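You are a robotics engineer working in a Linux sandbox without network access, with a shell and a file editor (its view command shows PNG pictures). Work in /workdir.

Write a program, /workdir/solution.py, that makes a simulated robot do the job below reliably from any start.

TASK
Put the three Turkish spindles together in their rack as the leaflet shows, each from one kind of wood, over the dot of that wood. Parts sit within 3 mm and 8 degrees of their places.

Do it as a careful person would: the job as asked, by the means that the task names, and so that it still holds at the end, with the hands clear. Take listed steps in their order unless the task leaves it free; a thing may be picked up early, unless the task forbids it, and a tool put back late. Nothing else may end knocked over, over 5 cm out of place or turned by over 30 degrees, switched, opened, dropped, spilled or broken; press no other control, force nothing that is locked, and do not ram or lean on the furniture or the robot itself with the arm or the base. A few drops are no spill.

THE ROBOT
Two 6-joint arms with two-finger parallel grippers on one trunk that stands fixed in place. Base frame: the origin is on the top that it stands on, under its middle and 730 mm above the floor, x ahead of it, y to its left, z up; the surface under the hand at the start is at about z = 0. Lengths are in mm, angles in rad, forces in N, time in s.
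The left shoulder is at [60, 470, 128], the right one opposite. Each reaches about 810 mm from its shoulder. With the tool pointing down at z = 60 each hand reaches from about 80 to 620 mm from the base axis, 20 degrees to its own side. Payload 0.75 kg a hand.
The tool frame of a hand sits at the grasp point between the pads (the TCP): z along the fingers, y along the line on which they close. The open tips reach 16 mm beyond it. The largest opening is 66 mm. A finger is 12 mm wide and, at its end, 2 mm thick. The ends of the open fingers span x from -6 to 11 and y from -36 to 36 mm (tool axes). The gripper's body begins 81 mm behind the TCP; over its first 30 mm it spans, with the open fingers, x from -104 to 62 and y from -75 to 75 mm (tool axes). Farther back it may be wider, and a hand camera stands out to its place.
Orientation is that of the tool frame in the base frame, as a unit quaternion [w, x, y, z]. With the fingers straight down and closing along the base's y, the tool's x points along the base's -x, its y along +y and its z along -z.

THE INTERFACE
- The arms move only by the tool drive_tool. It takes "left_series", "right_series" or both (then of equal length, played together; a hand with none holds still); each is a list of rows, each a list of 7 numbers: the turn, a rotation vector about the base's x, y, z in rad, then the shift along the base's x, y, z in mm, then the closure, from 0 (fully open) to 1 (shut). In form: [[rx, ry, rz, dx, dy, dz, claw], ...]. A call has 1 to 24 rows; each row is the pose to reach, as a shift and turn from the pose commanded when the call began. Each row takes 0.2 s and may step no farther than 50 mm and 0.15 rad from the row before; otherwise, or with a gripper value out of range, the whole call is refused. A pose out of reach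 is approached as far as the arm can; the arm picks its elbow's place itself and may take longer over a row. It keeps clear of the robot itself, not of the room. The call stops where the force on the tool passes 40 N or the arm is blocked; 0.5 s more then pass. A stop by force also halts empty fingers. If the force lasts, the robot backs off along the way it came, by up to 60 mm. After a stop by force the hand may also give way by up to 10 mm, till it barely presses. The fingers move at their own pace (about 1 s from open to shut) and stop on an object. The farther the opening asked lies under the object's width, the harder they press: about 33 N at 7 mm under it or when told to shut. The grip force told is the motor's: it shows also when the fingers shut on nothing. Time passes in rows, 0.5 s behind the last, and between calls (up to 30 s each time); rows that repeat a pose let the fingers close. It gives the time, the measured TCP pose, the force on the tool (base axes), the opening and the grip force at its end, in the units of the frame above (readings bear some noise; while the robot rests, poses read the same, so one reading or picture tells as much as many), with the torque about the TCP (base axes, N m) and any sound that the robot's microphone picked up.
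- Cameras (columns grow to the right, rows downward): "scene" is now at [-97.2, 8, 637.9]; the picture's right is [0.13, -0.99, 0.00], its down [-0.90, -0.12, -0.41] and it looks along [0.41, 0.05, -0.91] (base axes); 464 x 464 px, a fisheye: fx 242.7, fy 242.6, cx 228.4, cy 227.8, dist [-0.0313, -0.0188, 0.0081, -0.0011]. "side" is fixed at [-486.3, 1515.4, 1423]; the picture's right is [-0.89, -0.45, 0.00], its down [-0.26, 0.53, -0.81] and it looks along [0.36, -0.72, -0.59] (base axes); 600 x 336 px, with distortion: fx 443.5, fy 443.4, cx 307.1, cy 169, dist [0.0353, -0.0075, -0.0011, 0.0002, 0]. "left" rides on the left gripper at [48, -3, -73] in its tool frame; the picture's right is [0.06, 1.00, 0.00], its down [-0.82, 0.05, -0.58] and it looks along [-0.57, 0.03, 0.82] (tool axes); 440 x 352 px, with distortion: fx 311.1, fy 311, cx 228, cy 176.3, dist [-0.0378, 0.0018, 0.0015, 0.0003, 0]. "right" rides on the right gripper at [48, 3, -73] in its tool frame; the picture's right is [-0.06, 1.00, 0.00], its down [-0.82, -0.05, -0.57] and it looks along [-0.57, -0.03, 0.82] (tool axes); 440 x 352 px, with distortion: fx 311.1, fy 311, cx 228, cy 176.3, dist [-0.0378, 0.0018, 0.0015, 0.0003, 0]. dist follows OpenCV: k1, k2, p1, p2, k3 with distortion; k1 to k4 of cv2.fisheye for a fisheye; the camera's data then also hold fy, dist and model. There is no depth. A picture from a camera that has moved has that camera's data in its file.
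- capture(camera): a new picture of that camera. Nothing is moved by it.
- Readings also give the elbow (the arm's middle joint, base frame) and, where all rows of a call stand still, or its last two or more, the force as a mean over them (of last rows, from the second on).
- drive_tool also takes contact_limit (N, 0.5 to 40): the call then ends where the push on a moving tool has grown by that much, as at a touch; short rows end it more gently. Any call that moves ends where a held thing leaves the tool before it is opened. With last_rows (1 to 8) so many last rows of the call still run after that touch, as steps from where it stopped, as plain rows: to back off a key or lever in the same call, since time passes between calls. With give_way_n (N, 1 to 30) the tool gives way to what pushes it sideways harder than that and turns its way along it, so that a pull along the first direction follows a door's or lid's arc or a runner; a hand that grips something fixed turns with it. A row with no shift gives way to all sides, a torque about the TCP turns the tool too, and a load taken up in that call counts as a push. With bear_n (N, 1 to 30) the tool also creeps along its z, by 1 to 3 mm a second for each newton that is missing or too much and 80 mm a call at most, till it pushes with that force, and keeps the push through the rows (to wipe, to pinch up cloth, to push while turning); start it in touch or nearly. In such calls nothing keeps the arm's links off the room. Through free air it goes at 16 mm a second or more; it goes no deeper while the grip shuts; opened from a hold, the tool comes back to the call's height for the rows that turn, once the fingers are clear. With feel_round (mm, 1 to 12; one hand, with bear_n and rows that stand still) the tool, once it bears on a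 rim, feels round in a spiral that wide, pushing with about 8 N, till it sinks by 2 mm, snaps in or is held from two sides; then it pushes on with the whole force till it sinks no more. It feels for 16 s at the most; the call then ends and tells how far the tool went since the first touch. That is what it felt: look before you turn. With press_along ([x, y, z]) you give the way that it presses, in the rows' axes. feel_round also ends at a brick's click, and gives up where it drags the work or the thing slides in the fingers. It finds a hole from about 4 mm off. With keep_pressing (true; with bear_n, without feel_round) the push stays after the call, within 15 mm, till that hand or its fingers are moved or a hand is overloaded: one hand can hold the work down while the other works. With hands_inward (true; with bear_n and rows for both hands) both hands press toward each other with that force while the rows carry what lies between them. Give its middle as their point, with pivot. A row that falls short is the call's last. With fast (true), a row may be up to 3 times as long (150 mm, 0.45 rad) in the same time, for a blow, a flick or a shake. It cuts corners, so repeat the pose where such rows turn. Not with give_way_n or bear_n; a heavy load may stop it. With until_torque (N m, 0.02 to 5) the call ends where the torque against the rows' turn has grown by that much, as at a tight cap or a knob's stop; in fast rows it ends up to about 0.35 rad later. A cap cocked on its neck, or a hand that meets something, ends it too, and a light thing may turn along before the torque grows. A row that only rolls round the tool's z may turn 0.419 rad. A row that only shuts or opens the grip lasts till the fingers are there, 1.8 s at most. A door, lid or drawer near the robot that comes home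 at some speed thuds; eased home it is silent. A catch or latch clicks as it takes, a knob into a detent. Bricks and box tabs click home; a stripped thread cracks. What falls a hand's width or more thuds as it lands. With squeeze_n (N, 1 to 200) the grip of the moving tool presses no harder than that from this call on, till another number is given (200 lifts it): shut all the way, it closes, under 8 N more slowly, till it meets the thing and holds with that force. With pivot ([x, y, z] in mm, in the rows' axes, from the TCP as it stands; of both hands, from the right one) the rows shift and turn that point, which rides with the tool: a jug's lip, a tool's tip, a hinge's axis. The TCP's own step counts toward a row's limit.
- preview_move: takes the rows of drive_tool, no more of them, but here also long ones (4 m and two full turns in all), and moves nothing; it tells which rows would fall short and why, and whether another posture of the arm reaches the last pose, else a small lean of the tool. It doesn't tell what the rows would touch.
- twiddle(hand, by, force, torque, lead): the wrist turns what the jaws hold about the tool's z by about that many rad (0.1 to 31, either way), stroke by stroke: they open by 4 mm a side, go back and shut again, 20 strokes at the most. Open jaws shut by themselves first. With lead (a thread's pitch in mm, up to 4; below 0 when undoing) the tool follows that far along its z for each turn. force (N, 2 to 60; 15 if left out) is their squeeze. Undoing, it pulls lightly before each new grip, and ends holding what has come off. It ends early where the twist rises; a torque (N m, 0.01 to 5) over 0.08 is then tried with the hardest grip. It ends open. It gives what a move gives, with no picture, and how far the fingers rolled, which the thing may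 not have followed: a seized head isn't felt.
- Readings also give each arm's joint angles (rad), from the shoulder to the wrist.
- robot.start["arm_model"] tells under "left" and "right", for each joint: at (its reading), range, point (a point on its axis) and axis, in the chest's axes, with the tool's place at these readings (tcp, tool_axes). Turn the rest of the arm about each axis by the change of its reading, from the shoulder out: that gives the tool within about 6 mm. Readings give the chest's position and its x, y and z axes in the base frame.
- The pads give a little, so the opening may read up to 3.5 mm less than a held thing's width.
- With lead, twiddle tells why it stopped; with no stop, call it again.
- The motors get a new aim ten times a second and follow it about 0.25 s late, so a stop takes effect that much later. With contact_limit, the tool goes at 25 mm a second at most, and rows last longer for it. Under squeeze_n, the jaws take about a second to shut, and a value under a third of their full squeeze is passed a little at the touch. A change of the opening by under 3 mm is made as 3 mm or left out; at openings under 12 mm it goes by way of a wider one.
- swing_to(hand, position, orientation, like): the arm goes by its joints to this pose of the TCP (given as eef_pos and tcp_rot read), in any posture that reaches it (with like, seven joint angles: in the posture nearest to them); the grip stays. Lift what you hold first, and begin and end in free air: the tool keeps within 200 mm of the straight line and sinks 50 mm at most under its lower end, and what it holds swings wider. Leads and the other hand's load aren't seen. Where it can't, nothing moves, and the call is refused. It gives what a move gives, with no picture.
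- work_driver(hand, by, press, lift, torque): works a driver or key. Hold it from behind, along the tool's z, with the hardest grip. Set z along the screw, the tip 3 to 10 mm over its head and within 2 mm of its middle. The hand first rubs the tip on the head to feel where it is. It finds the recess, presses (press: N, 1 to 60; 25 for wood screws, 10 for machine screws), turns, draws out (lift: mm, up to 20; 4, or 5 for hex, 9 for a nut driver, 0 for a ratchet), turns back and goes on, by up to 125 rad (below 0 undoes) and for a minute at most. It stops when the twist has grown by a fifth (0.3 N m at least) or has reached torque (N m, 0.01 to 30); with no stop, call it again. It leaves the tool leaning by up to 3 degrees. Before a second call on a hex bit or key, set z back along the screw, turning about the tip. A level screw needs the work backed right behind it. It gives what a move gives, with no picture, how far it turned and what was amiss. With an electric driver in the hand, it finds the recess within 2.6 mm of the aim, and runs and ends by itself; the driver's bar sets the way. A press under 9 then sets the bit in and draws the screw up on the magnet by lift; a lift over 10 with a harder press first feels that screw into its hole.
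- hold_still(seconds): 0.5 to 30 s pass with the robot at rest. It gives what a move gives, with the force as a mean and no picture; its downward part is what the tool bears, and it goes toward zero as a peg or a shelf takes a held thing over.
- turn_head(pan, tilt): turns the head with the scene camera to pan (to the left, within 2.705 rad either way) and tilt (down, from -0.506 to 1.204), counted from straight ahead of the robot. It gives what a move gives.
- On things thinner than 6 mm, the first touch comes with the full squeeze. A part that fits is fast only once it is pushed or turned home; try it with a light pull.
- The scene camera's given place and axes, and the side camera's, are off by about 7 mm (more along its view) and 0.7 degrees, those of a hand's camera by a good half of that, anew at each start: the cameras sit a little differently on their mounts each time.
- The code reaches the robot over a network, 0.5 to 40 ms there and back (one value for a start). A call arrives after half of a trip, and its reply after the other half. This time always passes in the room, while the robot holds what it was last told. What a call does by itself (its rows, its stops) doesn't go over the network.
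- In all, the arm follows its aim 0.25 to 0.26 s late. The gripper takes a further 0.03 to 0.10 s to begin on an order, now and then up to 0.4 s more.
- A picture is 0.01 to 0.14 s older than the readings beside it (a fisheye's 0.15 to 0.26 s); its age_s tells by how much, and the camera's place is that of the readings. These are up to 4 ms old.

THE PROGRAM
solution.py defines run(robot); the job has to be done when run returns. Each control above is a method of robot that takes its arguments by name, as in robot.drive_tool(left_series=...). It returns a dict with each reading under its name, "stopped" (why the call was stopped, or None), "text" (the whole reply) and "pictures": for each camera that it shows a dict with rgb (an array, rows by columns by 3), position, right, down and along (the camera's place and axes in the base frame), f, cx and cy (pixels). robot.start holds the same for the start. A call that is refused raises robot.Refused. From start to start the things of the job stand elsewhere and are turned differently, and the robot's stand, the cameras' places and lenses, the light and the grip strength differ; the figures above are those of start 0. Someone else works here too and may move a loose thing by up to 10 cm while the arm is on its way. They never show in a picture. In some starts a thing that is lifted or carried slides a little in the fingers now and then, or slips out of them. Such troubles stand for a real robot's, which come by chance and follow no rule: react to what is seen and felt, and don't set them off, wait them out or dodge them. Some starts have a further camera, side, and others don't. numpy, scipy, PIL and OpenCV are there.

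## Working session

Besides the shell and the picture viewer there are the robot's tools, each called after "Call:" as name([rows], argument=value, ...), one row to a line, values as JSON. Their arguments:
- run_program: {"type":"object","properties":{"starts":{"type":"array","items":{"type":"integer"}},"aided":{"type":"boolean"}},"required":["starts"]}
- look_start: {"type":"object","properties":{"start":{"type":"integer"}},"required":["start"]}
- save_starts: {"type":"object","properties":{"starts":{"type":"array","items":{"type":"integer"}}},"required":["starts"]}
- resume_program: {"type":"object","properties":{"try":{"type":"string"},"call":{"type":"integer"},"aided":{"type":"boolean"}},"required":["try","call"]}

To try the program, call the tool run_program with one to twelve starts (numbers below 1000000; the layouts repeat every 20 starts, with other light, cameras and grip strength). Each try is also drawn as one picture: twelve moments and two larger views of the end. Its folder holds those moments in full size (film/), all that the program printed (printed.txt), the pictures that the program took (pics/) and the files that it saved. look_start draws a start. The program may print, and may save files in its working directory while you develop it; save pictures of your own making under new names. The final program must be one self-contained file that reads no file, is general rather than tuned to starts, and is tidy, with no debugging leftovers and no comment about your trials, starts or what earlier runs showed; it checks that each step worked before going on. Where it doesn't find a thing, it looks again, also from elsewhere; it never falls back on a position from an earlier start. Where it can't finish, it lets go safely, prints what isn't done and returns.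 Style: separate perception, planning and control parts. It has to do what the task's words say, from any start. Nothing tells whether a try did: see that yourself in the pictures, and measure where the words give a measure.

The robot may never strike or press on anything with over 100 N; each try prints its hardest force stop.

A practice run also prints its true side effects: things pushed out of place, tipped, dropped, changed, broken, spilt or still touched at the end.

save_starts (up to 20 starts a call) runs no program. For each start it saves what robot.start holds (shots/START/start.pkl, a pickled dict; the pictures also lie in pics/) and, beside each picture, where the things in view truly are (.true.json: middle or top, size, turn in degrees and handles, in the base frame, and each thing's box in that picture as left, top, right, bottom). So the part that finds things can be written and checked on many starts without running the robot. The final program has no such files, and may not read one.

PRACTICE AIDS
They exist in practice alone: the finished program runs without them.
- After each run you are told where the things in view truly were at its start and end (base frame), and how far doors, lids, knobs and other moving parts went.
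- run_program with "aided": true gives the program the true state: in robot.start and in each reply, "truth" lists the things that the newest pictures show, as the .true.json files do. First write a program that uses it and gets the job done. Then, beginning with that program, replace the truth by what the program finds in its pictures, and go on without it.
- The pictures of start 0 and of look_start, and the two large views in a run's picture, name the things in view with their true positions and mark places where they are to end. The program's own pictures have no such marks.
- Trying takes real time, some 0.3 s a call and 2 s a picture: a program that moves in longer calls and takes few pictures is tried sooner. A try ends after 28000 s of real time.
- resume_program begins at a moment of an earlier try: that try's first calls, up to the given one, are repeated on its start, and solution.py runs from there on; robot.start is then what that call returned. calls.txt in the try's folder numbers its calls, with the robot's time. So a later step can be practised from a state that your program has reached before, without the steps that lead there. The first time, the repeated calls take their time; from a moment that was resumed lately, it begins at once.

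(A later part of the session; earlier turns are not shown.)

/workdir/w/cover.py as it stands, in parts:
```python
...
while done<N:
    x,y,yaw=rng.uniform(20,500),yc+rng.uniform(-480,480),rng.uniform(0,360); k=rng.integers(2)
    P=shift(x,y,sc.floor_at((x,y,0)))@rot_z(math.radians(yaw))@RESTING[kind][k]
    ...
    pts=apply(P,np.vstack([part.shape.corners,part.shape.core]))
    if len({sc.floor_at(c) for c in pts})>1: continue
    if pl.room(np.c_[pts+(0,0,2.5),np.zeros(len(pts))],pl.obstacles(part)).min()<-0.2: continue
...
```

Call:
run_program(starts=[209,202,204,207,211,213,214,215,216,217,218,219])

```text
start 209: the program ran to its end; ended at 1085 s after 753 calls; force stops 0; side effects: none; picture: runs/020_start209/film.png
truly, at the start (base frame, mm): walnut thick arm middle [496.0, 16.0, 19.0], turned -80.0 degrees; walnut thin arm middle [275.0, -410.0, 19.0], turned -90.0 degrees; walnut shaft middle [406.0, -364.0, 72.0], turned -90.0 degrees; padauk thick arm middle [293.0, 260.0, 19.0], turned 86.0 degrees; padauk thin arm middle [275.0, -310.0, 19.0], turned -90.0 degrees; padauk shaft middle [404.0, -424.0, 72.0], turned -90.0 degrees; maple thick arm middle [515.0, 231.0, 17.0], turned 142.0 degrees; maple thin arm middle [275.0, -360.0, 19.0], turned -90.0 degrees; maple shaft middle [406.0, -304.0, 72.0], turned -90.0 degrees; spindle rack middle [315.0, -80.0, 68.0], turned -90.0 degrees; spindle rack kit board middle [335.0, -80.0, 27.0], turned -90.0 degrees; spindle rack leaflet middle [621.0, -80.0, 213.0], turned -90.0 degrees
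truly, at the end (base frame, mm): walnut thick arm middle [315.0, 32.0, 125.0], turned -90.0 degrees; walnut thin arm middle [315.0, 32.0, 125.0], turned 89.0 degrees; walnut shaft middle [316.0, 32.0, 106.0], turned -171.0 degrees; padauk thick arm middle [315.0, -80.0, 125.0], turned 90.0 degrees; padauk thin arm middle [315.0, -80.0, 125.0], turned -90.0 degrees; padauk shaft middle [316.0, -79.0, 106.0], turned -70.0 degrees; maple thick arm middle [315.0, -192.0, 125.0], turned 90.0 degrees; maple thin arm middle [315.0, -192.0, 125.0], turned -90.0 degrees; maple shaft middle [315.0, -191.0, 106.0], turned -19.0 degrees; spindle rack middle [315.0, -80.0, 68.0], turned -90.0 degrees

start 202: the program ran to its end; ended at 1015 s after 716 calls; force stops 0; side effects: none; picture: runs/020_start202/film.png
truly, at the start (base frame, mm): walnut thick arm middle [485.0, 65.0, 19.0], turned 78.0 degrees; walnut thin arm middle [275.0, -360.0, 19.0], turned -90.0 degrees; walnut shaft middle [406.0, -314.0, 72.0], turned -90.0 degrees; padauk thick arm middle [284.0, 328.0, 19.0], turned -65.0 degrees; padauk thin arm middle [275.0, -260.0, 19.0], turned -90.0 degrees; padauk shaft middle [404.0, -374.0, 72.0], turned -90.0 degrees; maple thick arm middle [200.0, 173.0, 19.0], turned -107.0 degrees; maple thin arm middle [275.0, -310.0, 19.0], turned -90.0 degrees; maple shaft middle [406.0, -254.0, 72.0], turned -90.0 degrees; spindle rack middle [315.0, -30.0, 68.0], turned -90.0 degrees; spindle rack kit board middle [335.0, -30.0, 27.0], turned -90.0 degrees; spindle rack leaflet middle [621.0, -30.0, 213.0], turned -90.0 degrees
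truly, at the end (base frame, mm): walnut thick arm middle [315.0, 82.0, 125.0], turned -90.0 degrees; walnut thin arm middle [315.0, 82.0, 125.0], turned -90.0 degrees; walnut shaft middle [315.0, 81.0, 106.0], turned 179.0 degrees; padauk thick arm middle [315.0, -29.0, 125.0], turned -90.0 degrees; padauk thin arm middle [315.0, -29.0, 125.0], turned -91.0 degrees; padauk shaft middle [316.0, -29.0, 106.0], turned -42.0 degrees; maple thick arm middle [315.0, -141.0, 125.0], turned -90.0 degrees; maple thin arm middle [315.0, -142.0, 125.0], turned -90.0 degrees; maple shaft middle [316.0, -141.0, 106.0], turned -31.0 degrees
Note: the maple thick arm has been moved.
Note: the maple thick arm has been moved.

start 204: the program ran to its end; ended at 1059 s after 743 calls; force stops 0; side effects: none; picture: runs/020_start204/film.png
truly, at the start (base frame, mm): walnut thick arm middle [152.0, 172.0, 11.0], turned 93.0 degrees; walnut thin arm middle [275.0, -310.0, 19.0], turned -90.0 degrees; walnut shaft middle [406.0, -264.0, 72.0], turned -90.0 degrees; padauk thick arm middle [466.0, 157.0, 19.0], turned -131.0 degrees; padauk thin arm middle [275.0, -210.0, 19.0], turned -90.0 degrees; padauk shaft middle [404.0, -324.0, 72.0], turned -90.0 degrees; maple thick arm middle [489.0, 299.0, 19.0], turned 121.0 degrees; maple thin arm middle [275.0, -260.0, 19.0], turned -90.0 degrees; maple shaft middle [406.0, -204.0, 72.0], turned -90.0 degrees; spindle rack middle [315.0, 20.0, 68.0], turned -90.0 degrees; spindle rack kit board middle [335.0, 20.0, 27.0], turned -90.0 degrees; spindle rack leaflet middle [621.0, 20.0, 213.0], turned -90.0 degrees
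truly, at the end (base frame, mm): walnut thick arm middle [315.0, 132.0, 125.0], turned 90.0 degrees; walnut thin arm middle [315.0, 132.0, 125.0], turned -90.0 degrees; walnut shaft middle [315.0, 132.0, 106.0], turned -140.0 degrees; padauk thick arm middle [315.0, 20.0, 125.0], turned 90.0 degrees; padauk thin arm middle [315.0, 20.0, 125.0], turned -90.0 degrees; padauk shaft middle [316.0, 21.0, 106.0], turned -50.0 degrees; maple thick arm middle [315.0, -92.0, 125.0], turned -90.0 degrees; maple thin arm middle [315.0, -92.0, 125.0], turned -90.0 degrees; maple shaft middle [314.0, -91.0, 106.0], turned -79.0 degrees

start 207: the program ran to its end; ended at 1051 s after 712 calls; force stops 0; side effects: none; picture: runs/020_start207/film.png
truly, at the start (base frame, mm): walnut thick arm middle [187.0, 312.0, 19.0], turned 123.0 degrees; walnut thin arm middle [275.0, -310.0, 19.0], turned -90.0 degrees; walnut shaft middle [406.0, -264.0, 72.0], turned -90.0 degrees; padauk thick arm middle [530.0, 358.0, 11.0], turned 91.0 degrees; padauk thin arm middle [275.0, -210.0, 19.0], turned -90.0 degrees; padauk shaft middle [404.0, -324.0, 72.0], turned -90.0 degrees; maple thick arm middle [183.0, 179.0, 19.0], turned -53.0 degrees; maple thin arm middle [275.0, -260.0, 19.0], turned -90.0 degrees; maple shaft middle [406.0, -204.0, 72.0], turned -90.0 degrees; spindle rack middle [315.0, 20.0, 68.0], turned -90.0 degrees; spindle rack kit board middle [335.0, 20.0, 27.0], turned -90.0 degrees; spindle rack leaflet middle [621.0, 20.0, 213.0], turned -90.0 degrees
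truly, at the end (base frame, mm): walnut thick arm middle [315.0, 132.0, 125.0], turned 90.0 degrees; walnut thin arm middle [315.0, 132.0, 125.0], turned -91.0 degrees; walnut shaft middle [315.0, 132.0, 106.0], turned -140.0 degrees; padauk thick arm middle [315.0, 20.0, 125.0], turned 90.0 degrees; padauk thin arm middle [315.0, 20.0, 125.0], turned -90.0 degrees; padauk shaft middle [315.0, 20.0, 106.0], turned -42.0 degrees; maple thick arm middle [315.0, -93.0, 125.0], turned -90.0 degrees; maple thin arm middle [315.0, -92.0, 125.0], turned -90.0 degrees; maple shaft middle [316.0, -93.0, 106.0], turned 131.0 degrees

start 211: the program ran to its end; ended at 989 s after 701 calls; force stops 0; side effects: none; picture: runs/020_start211/film.png
truly, at the start (base frame, mm): walnut thick arm middle [471.0, 154.0, 19.0], turned -176.0 degrees; walnut thin arm middle [275.0, -310.0, 19.0], turned -90.0 degrees; walnut shaft middle [406.0, -264.0, 72.0], turned -90.0 degrees; padauk thick arm middle [259.0, 381.0, 19.0], turned 71.0 degrees; padauk thin arm middle [275.0, -210.0, 19.0], turned -90.0 degrees; padauk shaft middle [404.0, -324.0, 72.0], turned -90.0 degrees; maple thick arm middle [486.0, 369.0, 19.0], turned -33.0 degrees; maple thin arm middle [275.0, -260.0, 19.0], turned -90.0 degrees; maple shaft middle [406.0, -204.0, 72.0], turned -90.0 degrees; spindle rack middle [315.0, 20.0, 68.0], turned -90.0 degrees; spindle rack kit board middle [335.0, 20.0, 27.0], turned -90.0 degrees; spindle rack leaflet middle [621.0, 20.0, 213.0], turned -90.0 degrees
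truly, at the end (base frame, mm): walnut thick arm middle [315.0, 132.0, 125.0], turned 90.0 degrees; walnut thin arm middle [315.0, 132.0, 125.0], turned -90.0 degrees; walnut shaft middle [315.0, 133.0, 106.0], turned -140.0 degrees; padauk thick arm middle [315.0, 20.0, 125.0], turned -90.0 degrees; padauk thin arm middle [315.0, 20.0, 125.0], turned -90.0 degrees; padauk shaft middle [316.0, 20.0, 106.0], turned -54.0 degrees; maple thick arm middle [315.0, -92.0, 125.0], turned -90.0 degrees; maple thin arm middle [315.0, -92.0, 125.0], turned -90.0 degrees; maple shaft middle [315.0, -91.0, 106.0], turned -53.0 degrees
Note: the left arm was stopped: stopped in row 14 (left hand): the held thing left the tool; the commanded pose is now the measured one.
Note: the walnut thick arm slipped from the fingers.
Note: the walnut thick arm is not where it was.
Note: the walnut thick arm has slid in the fingers.

start 213: the program ran to its end; ended at 1038 s after 751 calls; force stops 0; side effects: none; picture: runs/020_start213/film.png
truly, at the start (base frame, mm): walnut thick arm middle [396.0, -18.0, 19.0], turned -92.0 degrees; walnut thin arm middle [275.0, -410.0, 19.0], turned -90.0 degrees; walnut shaft middle [406.0, -364.0, 72.0], turned -90.0 degrees; padauk thick arm middle [378.0, 282.0, 19.0], turned 175.0 degrees; padauk thin arm middle [275.0, -310.0, 19.0], turned -90.0 degrees; padauk shaft middle [404.0, -424.0, 72.0], turned -90.0 degrees; maple thick arm middle [209.0, 289.0, 19.0], turned -90.0 degrees; maple thin arm middle [275.0, -360.0, 19.0], turned -90.0 degrees; maple shaft middle [406.0, -304.0, 72.0], turned -90.0 degrees; spindle rack middle [315.0, -80.0, 68.0], turned -90.0 degrees; spindle rack kit board middle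 [335.0, -80.0, 27.0], turned -90.0 degrees; spindle rack leaflet middle [621.0, -80.0, 213.0], turned -90.0 degrees
truly, at the end (base frame, mm): walnut thick arm middle [315.0, 32.0, 125.0], turned -90.0 degrees; walnut thin arm middle [315.0, 31.0, 125.0], turned 90.0 degrees; walnut shaft middle [315.0, 32.0, 106.0], turned -101.0 degrees; padauk thick arm middle [315.0, -80.0, 125.0], turned 90.0 degrees; padauk thin arm middle [315.0, -79.0, 125.0], turned -91.0 degrees; padauk shaft middle [315.0, -79.0, 106.0], turned -50.0 degrees; maple thick arm middle [316.0, -192.0, 125.0], turned -90.0 degrees; maple thin arm middle [316.0, -191.0, 125.0], turned -90.0 degrees; maple shaft middle [316.0, -192.0, 106.0], turned -158.0 degrees; spindle rack middle [315.0, -80.0, 68.0], turned -90.0 degrees
Note: the maple thin arm does not go in.

start 214: the program ran to its end; ended at 992 s after 694 calls; force stops 0; side effects: none; picture: runs/020_start214/film.png
truly, at the start (base frame, mm): walnut thick arm middle [323.0, 414.0, 19.0], turned 33.0 degrees; walnut thin arm middle [275.0, -260.0, 19.0], turned -90.0 degrees; walnut shaft middle [406.0, -214.0, 72.0], turned -90.0 degrees; padauk thick arm middle [244.0, 305.0, 19.0], turned 146.0 degrees; padauk thin arm middle [275.0, -160.0, 19.0], turned -90.0 degrees; padauk shaft middle [404.0, -274.0, 72.0], turned -90.0 degrees; maple thick arm middle [472.0, 410.0, 19.0], turned -4.0 degrees; maple thin arm middle [275.0, -210.0, 19.0], turned -90.0 degrees; maple shaft middle [406.0, -154.0, 72.0], turned -90.0 degrees; spindle rack middle [315.0, 70.0, 68.0], turned -90.0 degrees; spindle rack kit board middle [335.0, 70.0, 27.0], turned -90.0 degrees; spindle rack leaflet middle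 [621.0, 70.0, 213.0], turned -90.0 degrees
truly, at the end (base frame, mm): walnut thick arm middle [315.0, 182.0, 125.0], turned -90.0 degrees; walnut thin arm middle [315.0, 182.0, 125.0], turned -90.0 degrees; walnut shaft middle [315.0, 182.0, 106.0], turned -144.0 degrees; padauk thick arm middle [315.0, 70.0, 125.0], turned 90.0 degrees; padauk thin arm middle [315.0, 70.0, 125.0], turned 90.0 degrees; padauk shaft middle [315.0, 69.0, 106.0], turned -178.0 degrees; maple thick arm middle [315.0, -43.0, 125.0], turned -90.0 degrees; maple thin arm middle [316.0, -42.0, 125.0], turned -90.0 degrees; maple shaft middle [316.0, -43.0, 106.0], turned 121.0 degrees; spindle rack middle [315.0, 70.0, 68.0], turned -90.0 degrees
Note: the walnut thin arm has slid in the fingers.
Note: the maple thin arm has slid in the fingers.

start 215: the program ran to its end; ended at 1043 s after 728 calls; force stops 0; side effects: none; picture: runs/020_start215/film.png
truly, at the start (base frame, mm): walnut thick arm middle [225.0, 254.0, 19.0], turned 31.0 degrees; walnut thin arm middle [275.0, -310.0, 19.0], turned -90.0 degrees; walnut shaft middle [406.0, -264.0, 72.0], turned -90.0 degrees; padauk thick arm middle [460.0, 317.0, 19.0], turned 50.0 degrees; padauk thin arm middle [275.0, -210.0, 19.0], turned -90.0 degrees; padauk shaft middle [404.0, -324.0, 72.0], turned -90.0 degrees; maple thick arm middle [430.0, 161.0, 19.0], turned 139.0 degrees; maple thin arm middle [275.0, -260.0, 19.0], turned -90.0 degrees; maple shaft middle [406.0, -204.0, 72.0], turned -90.0 degrees; spindle rack middle [315.0, 20.0, 68.0], turned -90.0 degrees; spindle rack kit board middle [335.0, 20.0, 27.0], turned -90.0 degrees; spindle rack leaflet middle [621.0, 20.0,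 213.0], turned -90.0 degrees
truly, at the end (base frame, mm): walnut thick arm middle [315.0, 132.0, 125.0], turned 90.0 degrees; walnut thin arm middle [315.0, 132.0, 125.0], turned -90.0 degrees; walnut shaft middle [314.0, 132.0, 106.0], turned -125.0 degrees; padauk thick arm middle [315.0, 20.0, 125.0], turned 90.0 degrees; padauk thin arm middle [315.0, 19.0, 125.0], turned -90.0 degrees; padauk shaft middle [315.0, 20.0, 106.0], turned -51.0 degrees; maple thick arm middle [315.0, -92.0, 125.0], turned 90.0 degrees; maple thin arm middle [316.0, -93.0, 125.0], turned -90.0 degrees; maple shaft middle [316.0, -93.0, 106.0], turned 131.0 degrees
Note: the padauk thin arm has slid in the fingers.
Note: the maple thin arm has slid in the fingers.

start 216: the program ran to its end; ended at 991 s after 704 calls; force stops 0; side effects: none; picture: runs/020_start216/film.png
truly, at the start (base frame, mm): walnut thick arm middle [364.0, 389.0, 19.0], turned -92.0 degrees; walnut thin arm middle [275.0, -310.0, 19.0], turned -90.0 degrees; walnut shaft middle [406.0, -264.0, 72.0], turned -90.0 degrees; padauk thick arm middle [186.0, 278.0, 19.0], turned -134.0 degrees; padauk thin arm middle [275.0, -210.0, 19.0], turned -90.0 degrees; padauk shaft middle [404.0, -324.0, 72.0], turned -90.0 degrees; maple thick arm middle [455.0, 259.0, 19.0], turned -6.0 degrees; maple thin arm middle [275.0, -260.0, 19.0], turned -90.0 degrees; maple shaft middle [406.0, -204.0, 72.0], turned -90.0 degrees; spindle rack middle [315.0, 20.0, 68.0], turned -90.0 degrees; spindle rack kit board middle [335.0, 20.0, 27.0], turned -90.0 degrees; spindle rack leaflet middle [622.0, 18.0, 213.0], turned -91.0 degrees
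truly, at the end (base frame, mm): walnut thick arm middle [315.0, 132.0, 125.0], turned -90.0 degrees; walnut thin arm middle [315.0, 132.0, 125.0], turned -90.0 degrees; walnut shaft middle [316.0, 133.0, 106.0], turned -49.0 degrees; padauk thick arm middle [316.0, 20.0, 125.0], turned 90.0 degrees; padauk thin arm middle [315.0, 21.0, 125.0], turned -90.0 degrees; padauk shaft middle [316.0, 20.0, 106.0], turned -40.0 degrees; maple thick arm middle [315.0, -93.0, 125.0], turned -90.0 degrees; maple thin arm middle [315.0, -92.0, 125.0], turned -89.0 degrees; maple shaft middle [316.0, -93.0, 106.0], turned 133.0 degrees
Note: the padauk thick arm has slid in the fingers.

start 217: the program ran to its end; ended at 902 s after 660 calls; force stops 0; side effects: none; picture: runs/020_start217/film.png
truly, at the start (base frame, mm): walnut thick arm middle [200.0, 261.0, 19.0], turned 139.0 degrees; walnut thin arm middle [275.0, -260.0, 19.0], turned -90.0 degrees; walnut shaft middle [406.0, -214.0, 72.0], turned -90.0 degrees; padauk thick arm middle [284.0, 387.0, 19.0], turned 89.0 degrees; padauk thin arm middle [275.0, -160.0, 19.0], turned -90.0 degrees; padauk shaft middle [404.0, -274.0, 72.0], turned -90.0 degrees; maple thick arm middle [476.0, 315.0, 19.0], turned 81.0 degrees; maple thin arm middle [275.0, -210.0, 19.0], turned -90.0 degrees; maple shaft middle [406.0, -154.0, 72.0], turned -90.0 degrees; spindle rack middle [315.0, 70.0, 68.0], turned -90.0 degrees; spindle rack kit board middle [335.0, 70.0, 27.0], turned -90.0 degrees; spindle rack leaflet middle [621.0, 70.0, 213.0], turned -90.0 degrees
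truly, at the end (base frame, mm): walnut thick arm middle [315.0, 182.0, 125.0], turned 90.0 degrees; walnut thin arm middle [315.0, 182.0, 125.0], turned -90.0 degrees; walnut shaft middle [315.0, 182.0, 106.0], turned -130.0 degrees; padauk thick arm middle [315.0, 70.0, 125.0], turned 90.0 degrees; padauk thin arm middle [315.0, 70.0, 125.0], turned 90.0 degrees; padauk shaft middle [315.0, 70.0, 106.0], turned -174.0 degrees; maple thick arm middle [315.0, -42.0, 125.0], turned 90.0 degrees; maple thin arm middle [315.0, -41.0, 125.0], turned -90.0 degrees; maple shaft middle [314.0, -42.0, 106.0], turned -80.0 degrees

start 218: the program ran to its end; ended at 961 s after 677 calls; force stops 0; side effects: none; picture: runs/020_start218/film.png
truly, at the start (base frame, mm): walnut thick arm middle [463.0, 105.0, 19.0], turned -175.0 degrees; walnut thin arm middle [275.0, -260.0, 19.0], turned -90.0 degrees; walnut shaft middle [406.0, -214.0, 72.0], turned -90.0 degrees; padauk thick arm middle [446.0, 191.0, 19.0], turned 34.0 degrees; padauk thin arm middle [275.0, -160.0, 19.0], turned -90.0 degrees; padauk shaft middle [404.0, -274.0, 72.0], turned -90.0 degrees; maple thick arm middle [203.0, 335.0, 19.0], turned 94.0 degrees; maple thin arm middle [275.0, -210.0, 19.0], turned -90.0 degrees; maple shaft middle [406.0, -154.0, 72.0], turned -90.0 degrees; spindle rack middle [315.0, 70.0, 68.0], turned -90.0 degrees; spindle rack kit board middle [335.0, 70.0, 27.0], turned -90.0 degrees; spindle rack leaflet middle [621.0, 70.0, 213.0], turned -90.0 degrees
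truly, at the end (base frame, mm): walnut thick arm middle [315.0, 182.0, 125.0], turned 90.0 degrees; walnut thin arm middle [315.0, 182.0, 125.0], turned -90.0 degrees; walnut shaft middle [315.0, 182.0, 106.0], turned -130.0 degrees; padauk thick arm middle [315.0, 71.0, 125.0], turned 90.0 degrees; padauk thin arm middle [315.0, 71.0, 125.0], turned 90.0 degrees; padauk shaft middle [315.0, 71.0, 106.0], turned -37.0 degrees; maple thick arm middle [315.0, -41.0, 125.0], turned -90.0 degrees; maple thin arm middle [315.0, -41.0, 125.0], turned -90.0 degrees; maple shaft middle [316.0, -41.0, 106.0], turned 165.0 degrees
Note: the padauk thick arm has slid in the fingers.

start 219: the program ran to its end; ended at 940 s after 684 calls; force stops 0; side effects: none; picture: runs/020_start219/film.png
truly, at the start (base frame, mm): walnut thick arm middle [492.0, 356.0, 19.0], turned 152.0 degrees; walnut thin arm middle [275.0, -310.0, 19.0], turned -90.0 degrees; walnut shaft middle [406.0, -264.0, 72.0], turned -90.0 degrees; padauk thick arm middle [435.0, 261.0, 19.0], turned 151.0 degrees; padauk thin arm middle [275.0, -210.0, 19.0], turned -90.0 degrees; padauk shaft middle [404.0, -324.0, 72.0], turned -90.0 degrees; maple thick arm middle [220.0, 189.0, 19.0], turned 95.0 degrees; maple thin arm middle [275.0, -260.0, 19.0], turned -90.0 degrees; maple shaft middle [406.0, -204.0, 72.0], turned -90.0 degrees; spindle rack middle [315.0, 20.0, 68.0], turned -90.0 degrees; spindle rack kit board middle [335.0, 20.0, 27.0], turned -90.0 degrees; spindle rack leaflet middle [621.0, 20.0, 213.0], turned -90.0 degrees
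truly, at the end (base frame, mm): walnut thick arm middle [315.0, 132.0, 125.0], turned 90.0 degrees; walnut thin arm middle [315.0, 132.0, 125.0], turned -90.0 degrees; walnut shaft middle [315.0, 132.0, 106.0], turned -140.0 degrees; padauk thick arm middle [315.0, 20.0, 125.0], turned 90.0 degrees; padauk thin arm middle [315.0, 20.0, 125.0], turned -90.0 degrees; padauk shaft middle [316.0, 20.0, 106.0], turned -40.0 degrees; maple thick arm middle [315.0, -92.0, 125.0], turned 90.0 degrees; maple thin arm middle [315.0, -92.0, 125.0], turned -90.0 degrees; maple shaft middle [315.0, -91.0, 106.0], turned -80.0 degrees
```

View /workdir/runs/020_start211/film.png

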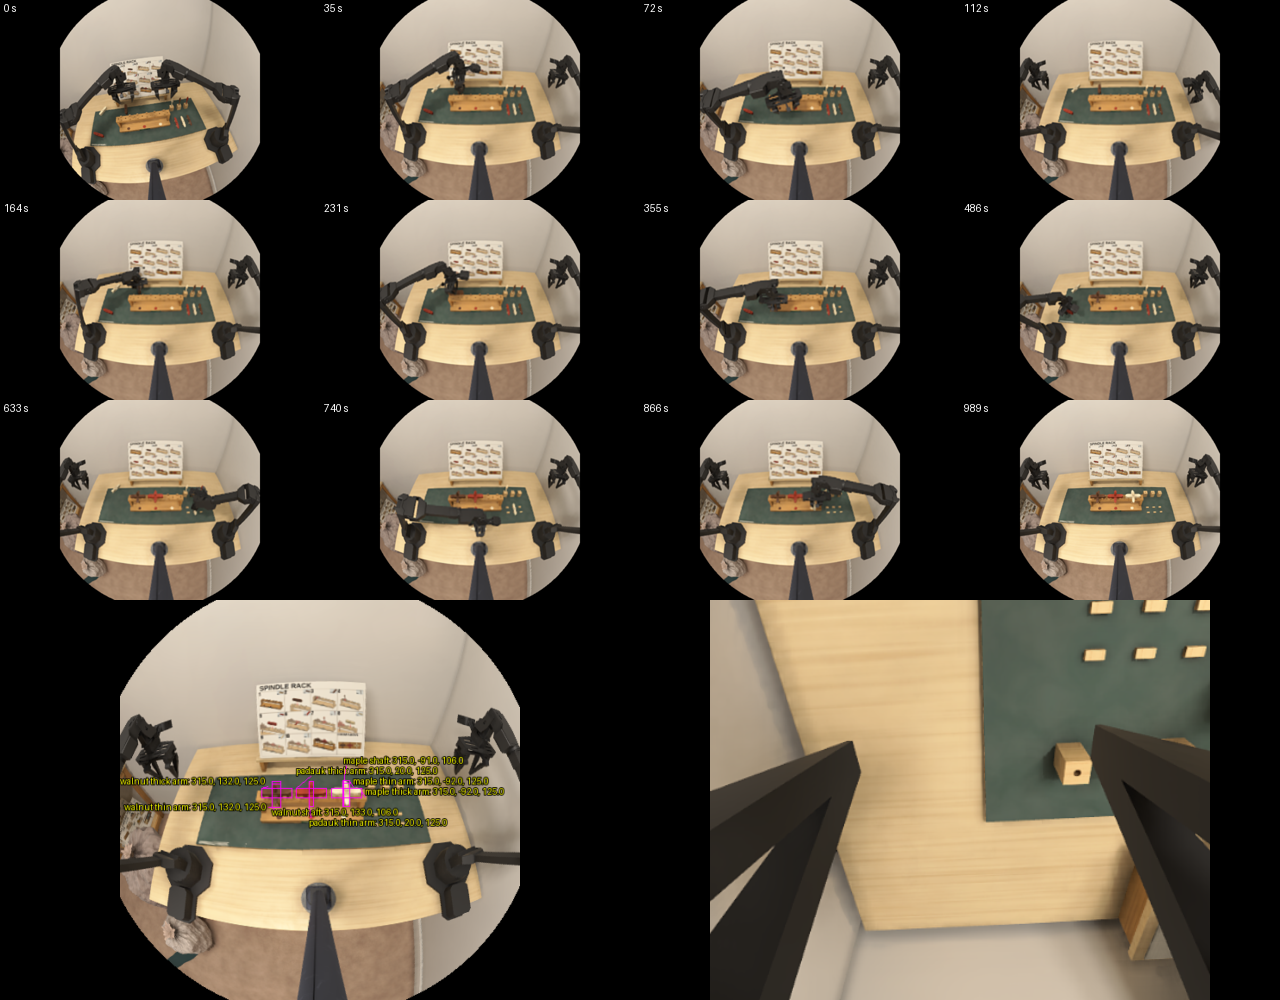

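```bash
cd /workdir; cp solution.py w/solution_020.py; ls runs/020_start211 runs/020_start211/film; python - <<'EOF'
import cv2,glob
f=sorted(glob.glob('/workdir/runs/020_start211/pics/*scene.png')); print(f)
im=cv2.imread(f[-1]); cv2.imwrite('/workdir/w/a.png',cv2.resize(im[90:220,130:320],None,fx=6,fy=6,interpolation=cv2.INTER_CUBIC))
EOF
```

```text
runs/020_start211:
calls.txt
film
film.png
pics
printed.txt
solution.py

runs/020_start211/film:
00_0s.png
01_35s.png
02_72s.png
03_112s.png
04_164s.png
05_231s.png
06_355s.png
07_486s.png
08_633s.png
09_740s.png
10_866s.png
11_989s.png
['/workdir/runs/020_start211/pics/000_scene.png', '/workdir/runs/020_start211/pics/004_scene.png']
```

```bash
cd /workdir/w; sed -e 's/x,y,yaw=rng.uniform(20,500),yc+rng.uniform(-480,480),rng.uniform(0,360); k=rng.integers(2)/x,y,yaw=rng.uniform(370,540),yc+rng.uniform(-30,330),rng.uniform(0,360); k=0/' -e 's/if len({sc.floor_at(c) for c in pts})>1: continue/if sc.floor_at((x,y,0))<max(sc.floor_at(c) for c in pts): continue\n    if pl.room(np.c_[pts[:,:2],np.full(len(pts),70.),np.zeros(len(pts))],pl.obstacles(part)).min()<3: continue/' cover.py > cover2.py; (timeout 560 python cover2.py 'thick arm' 9 110 > b0.txt 2>&1 &) ; timeout 560 python cover2.py 'thick arm' 14 110 > b1.txt 2>&1; sleep 8; cat b0.txt b1.txt
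```

```text
thick arm bad 0 of 110
```

```bash
cd /workdir && cmp solution.py w/solution_020.py && echo same && wc solution.py && grep -n -i -E "open\(|pickle|truth|imwrite|np\.save|debug|TODO" solution.py | head; ls runs | tail -5
```

```text
same
  2210  11926 102100 solution.py
020_start215
020_start216
020_start217
020_start218
020_start219
```

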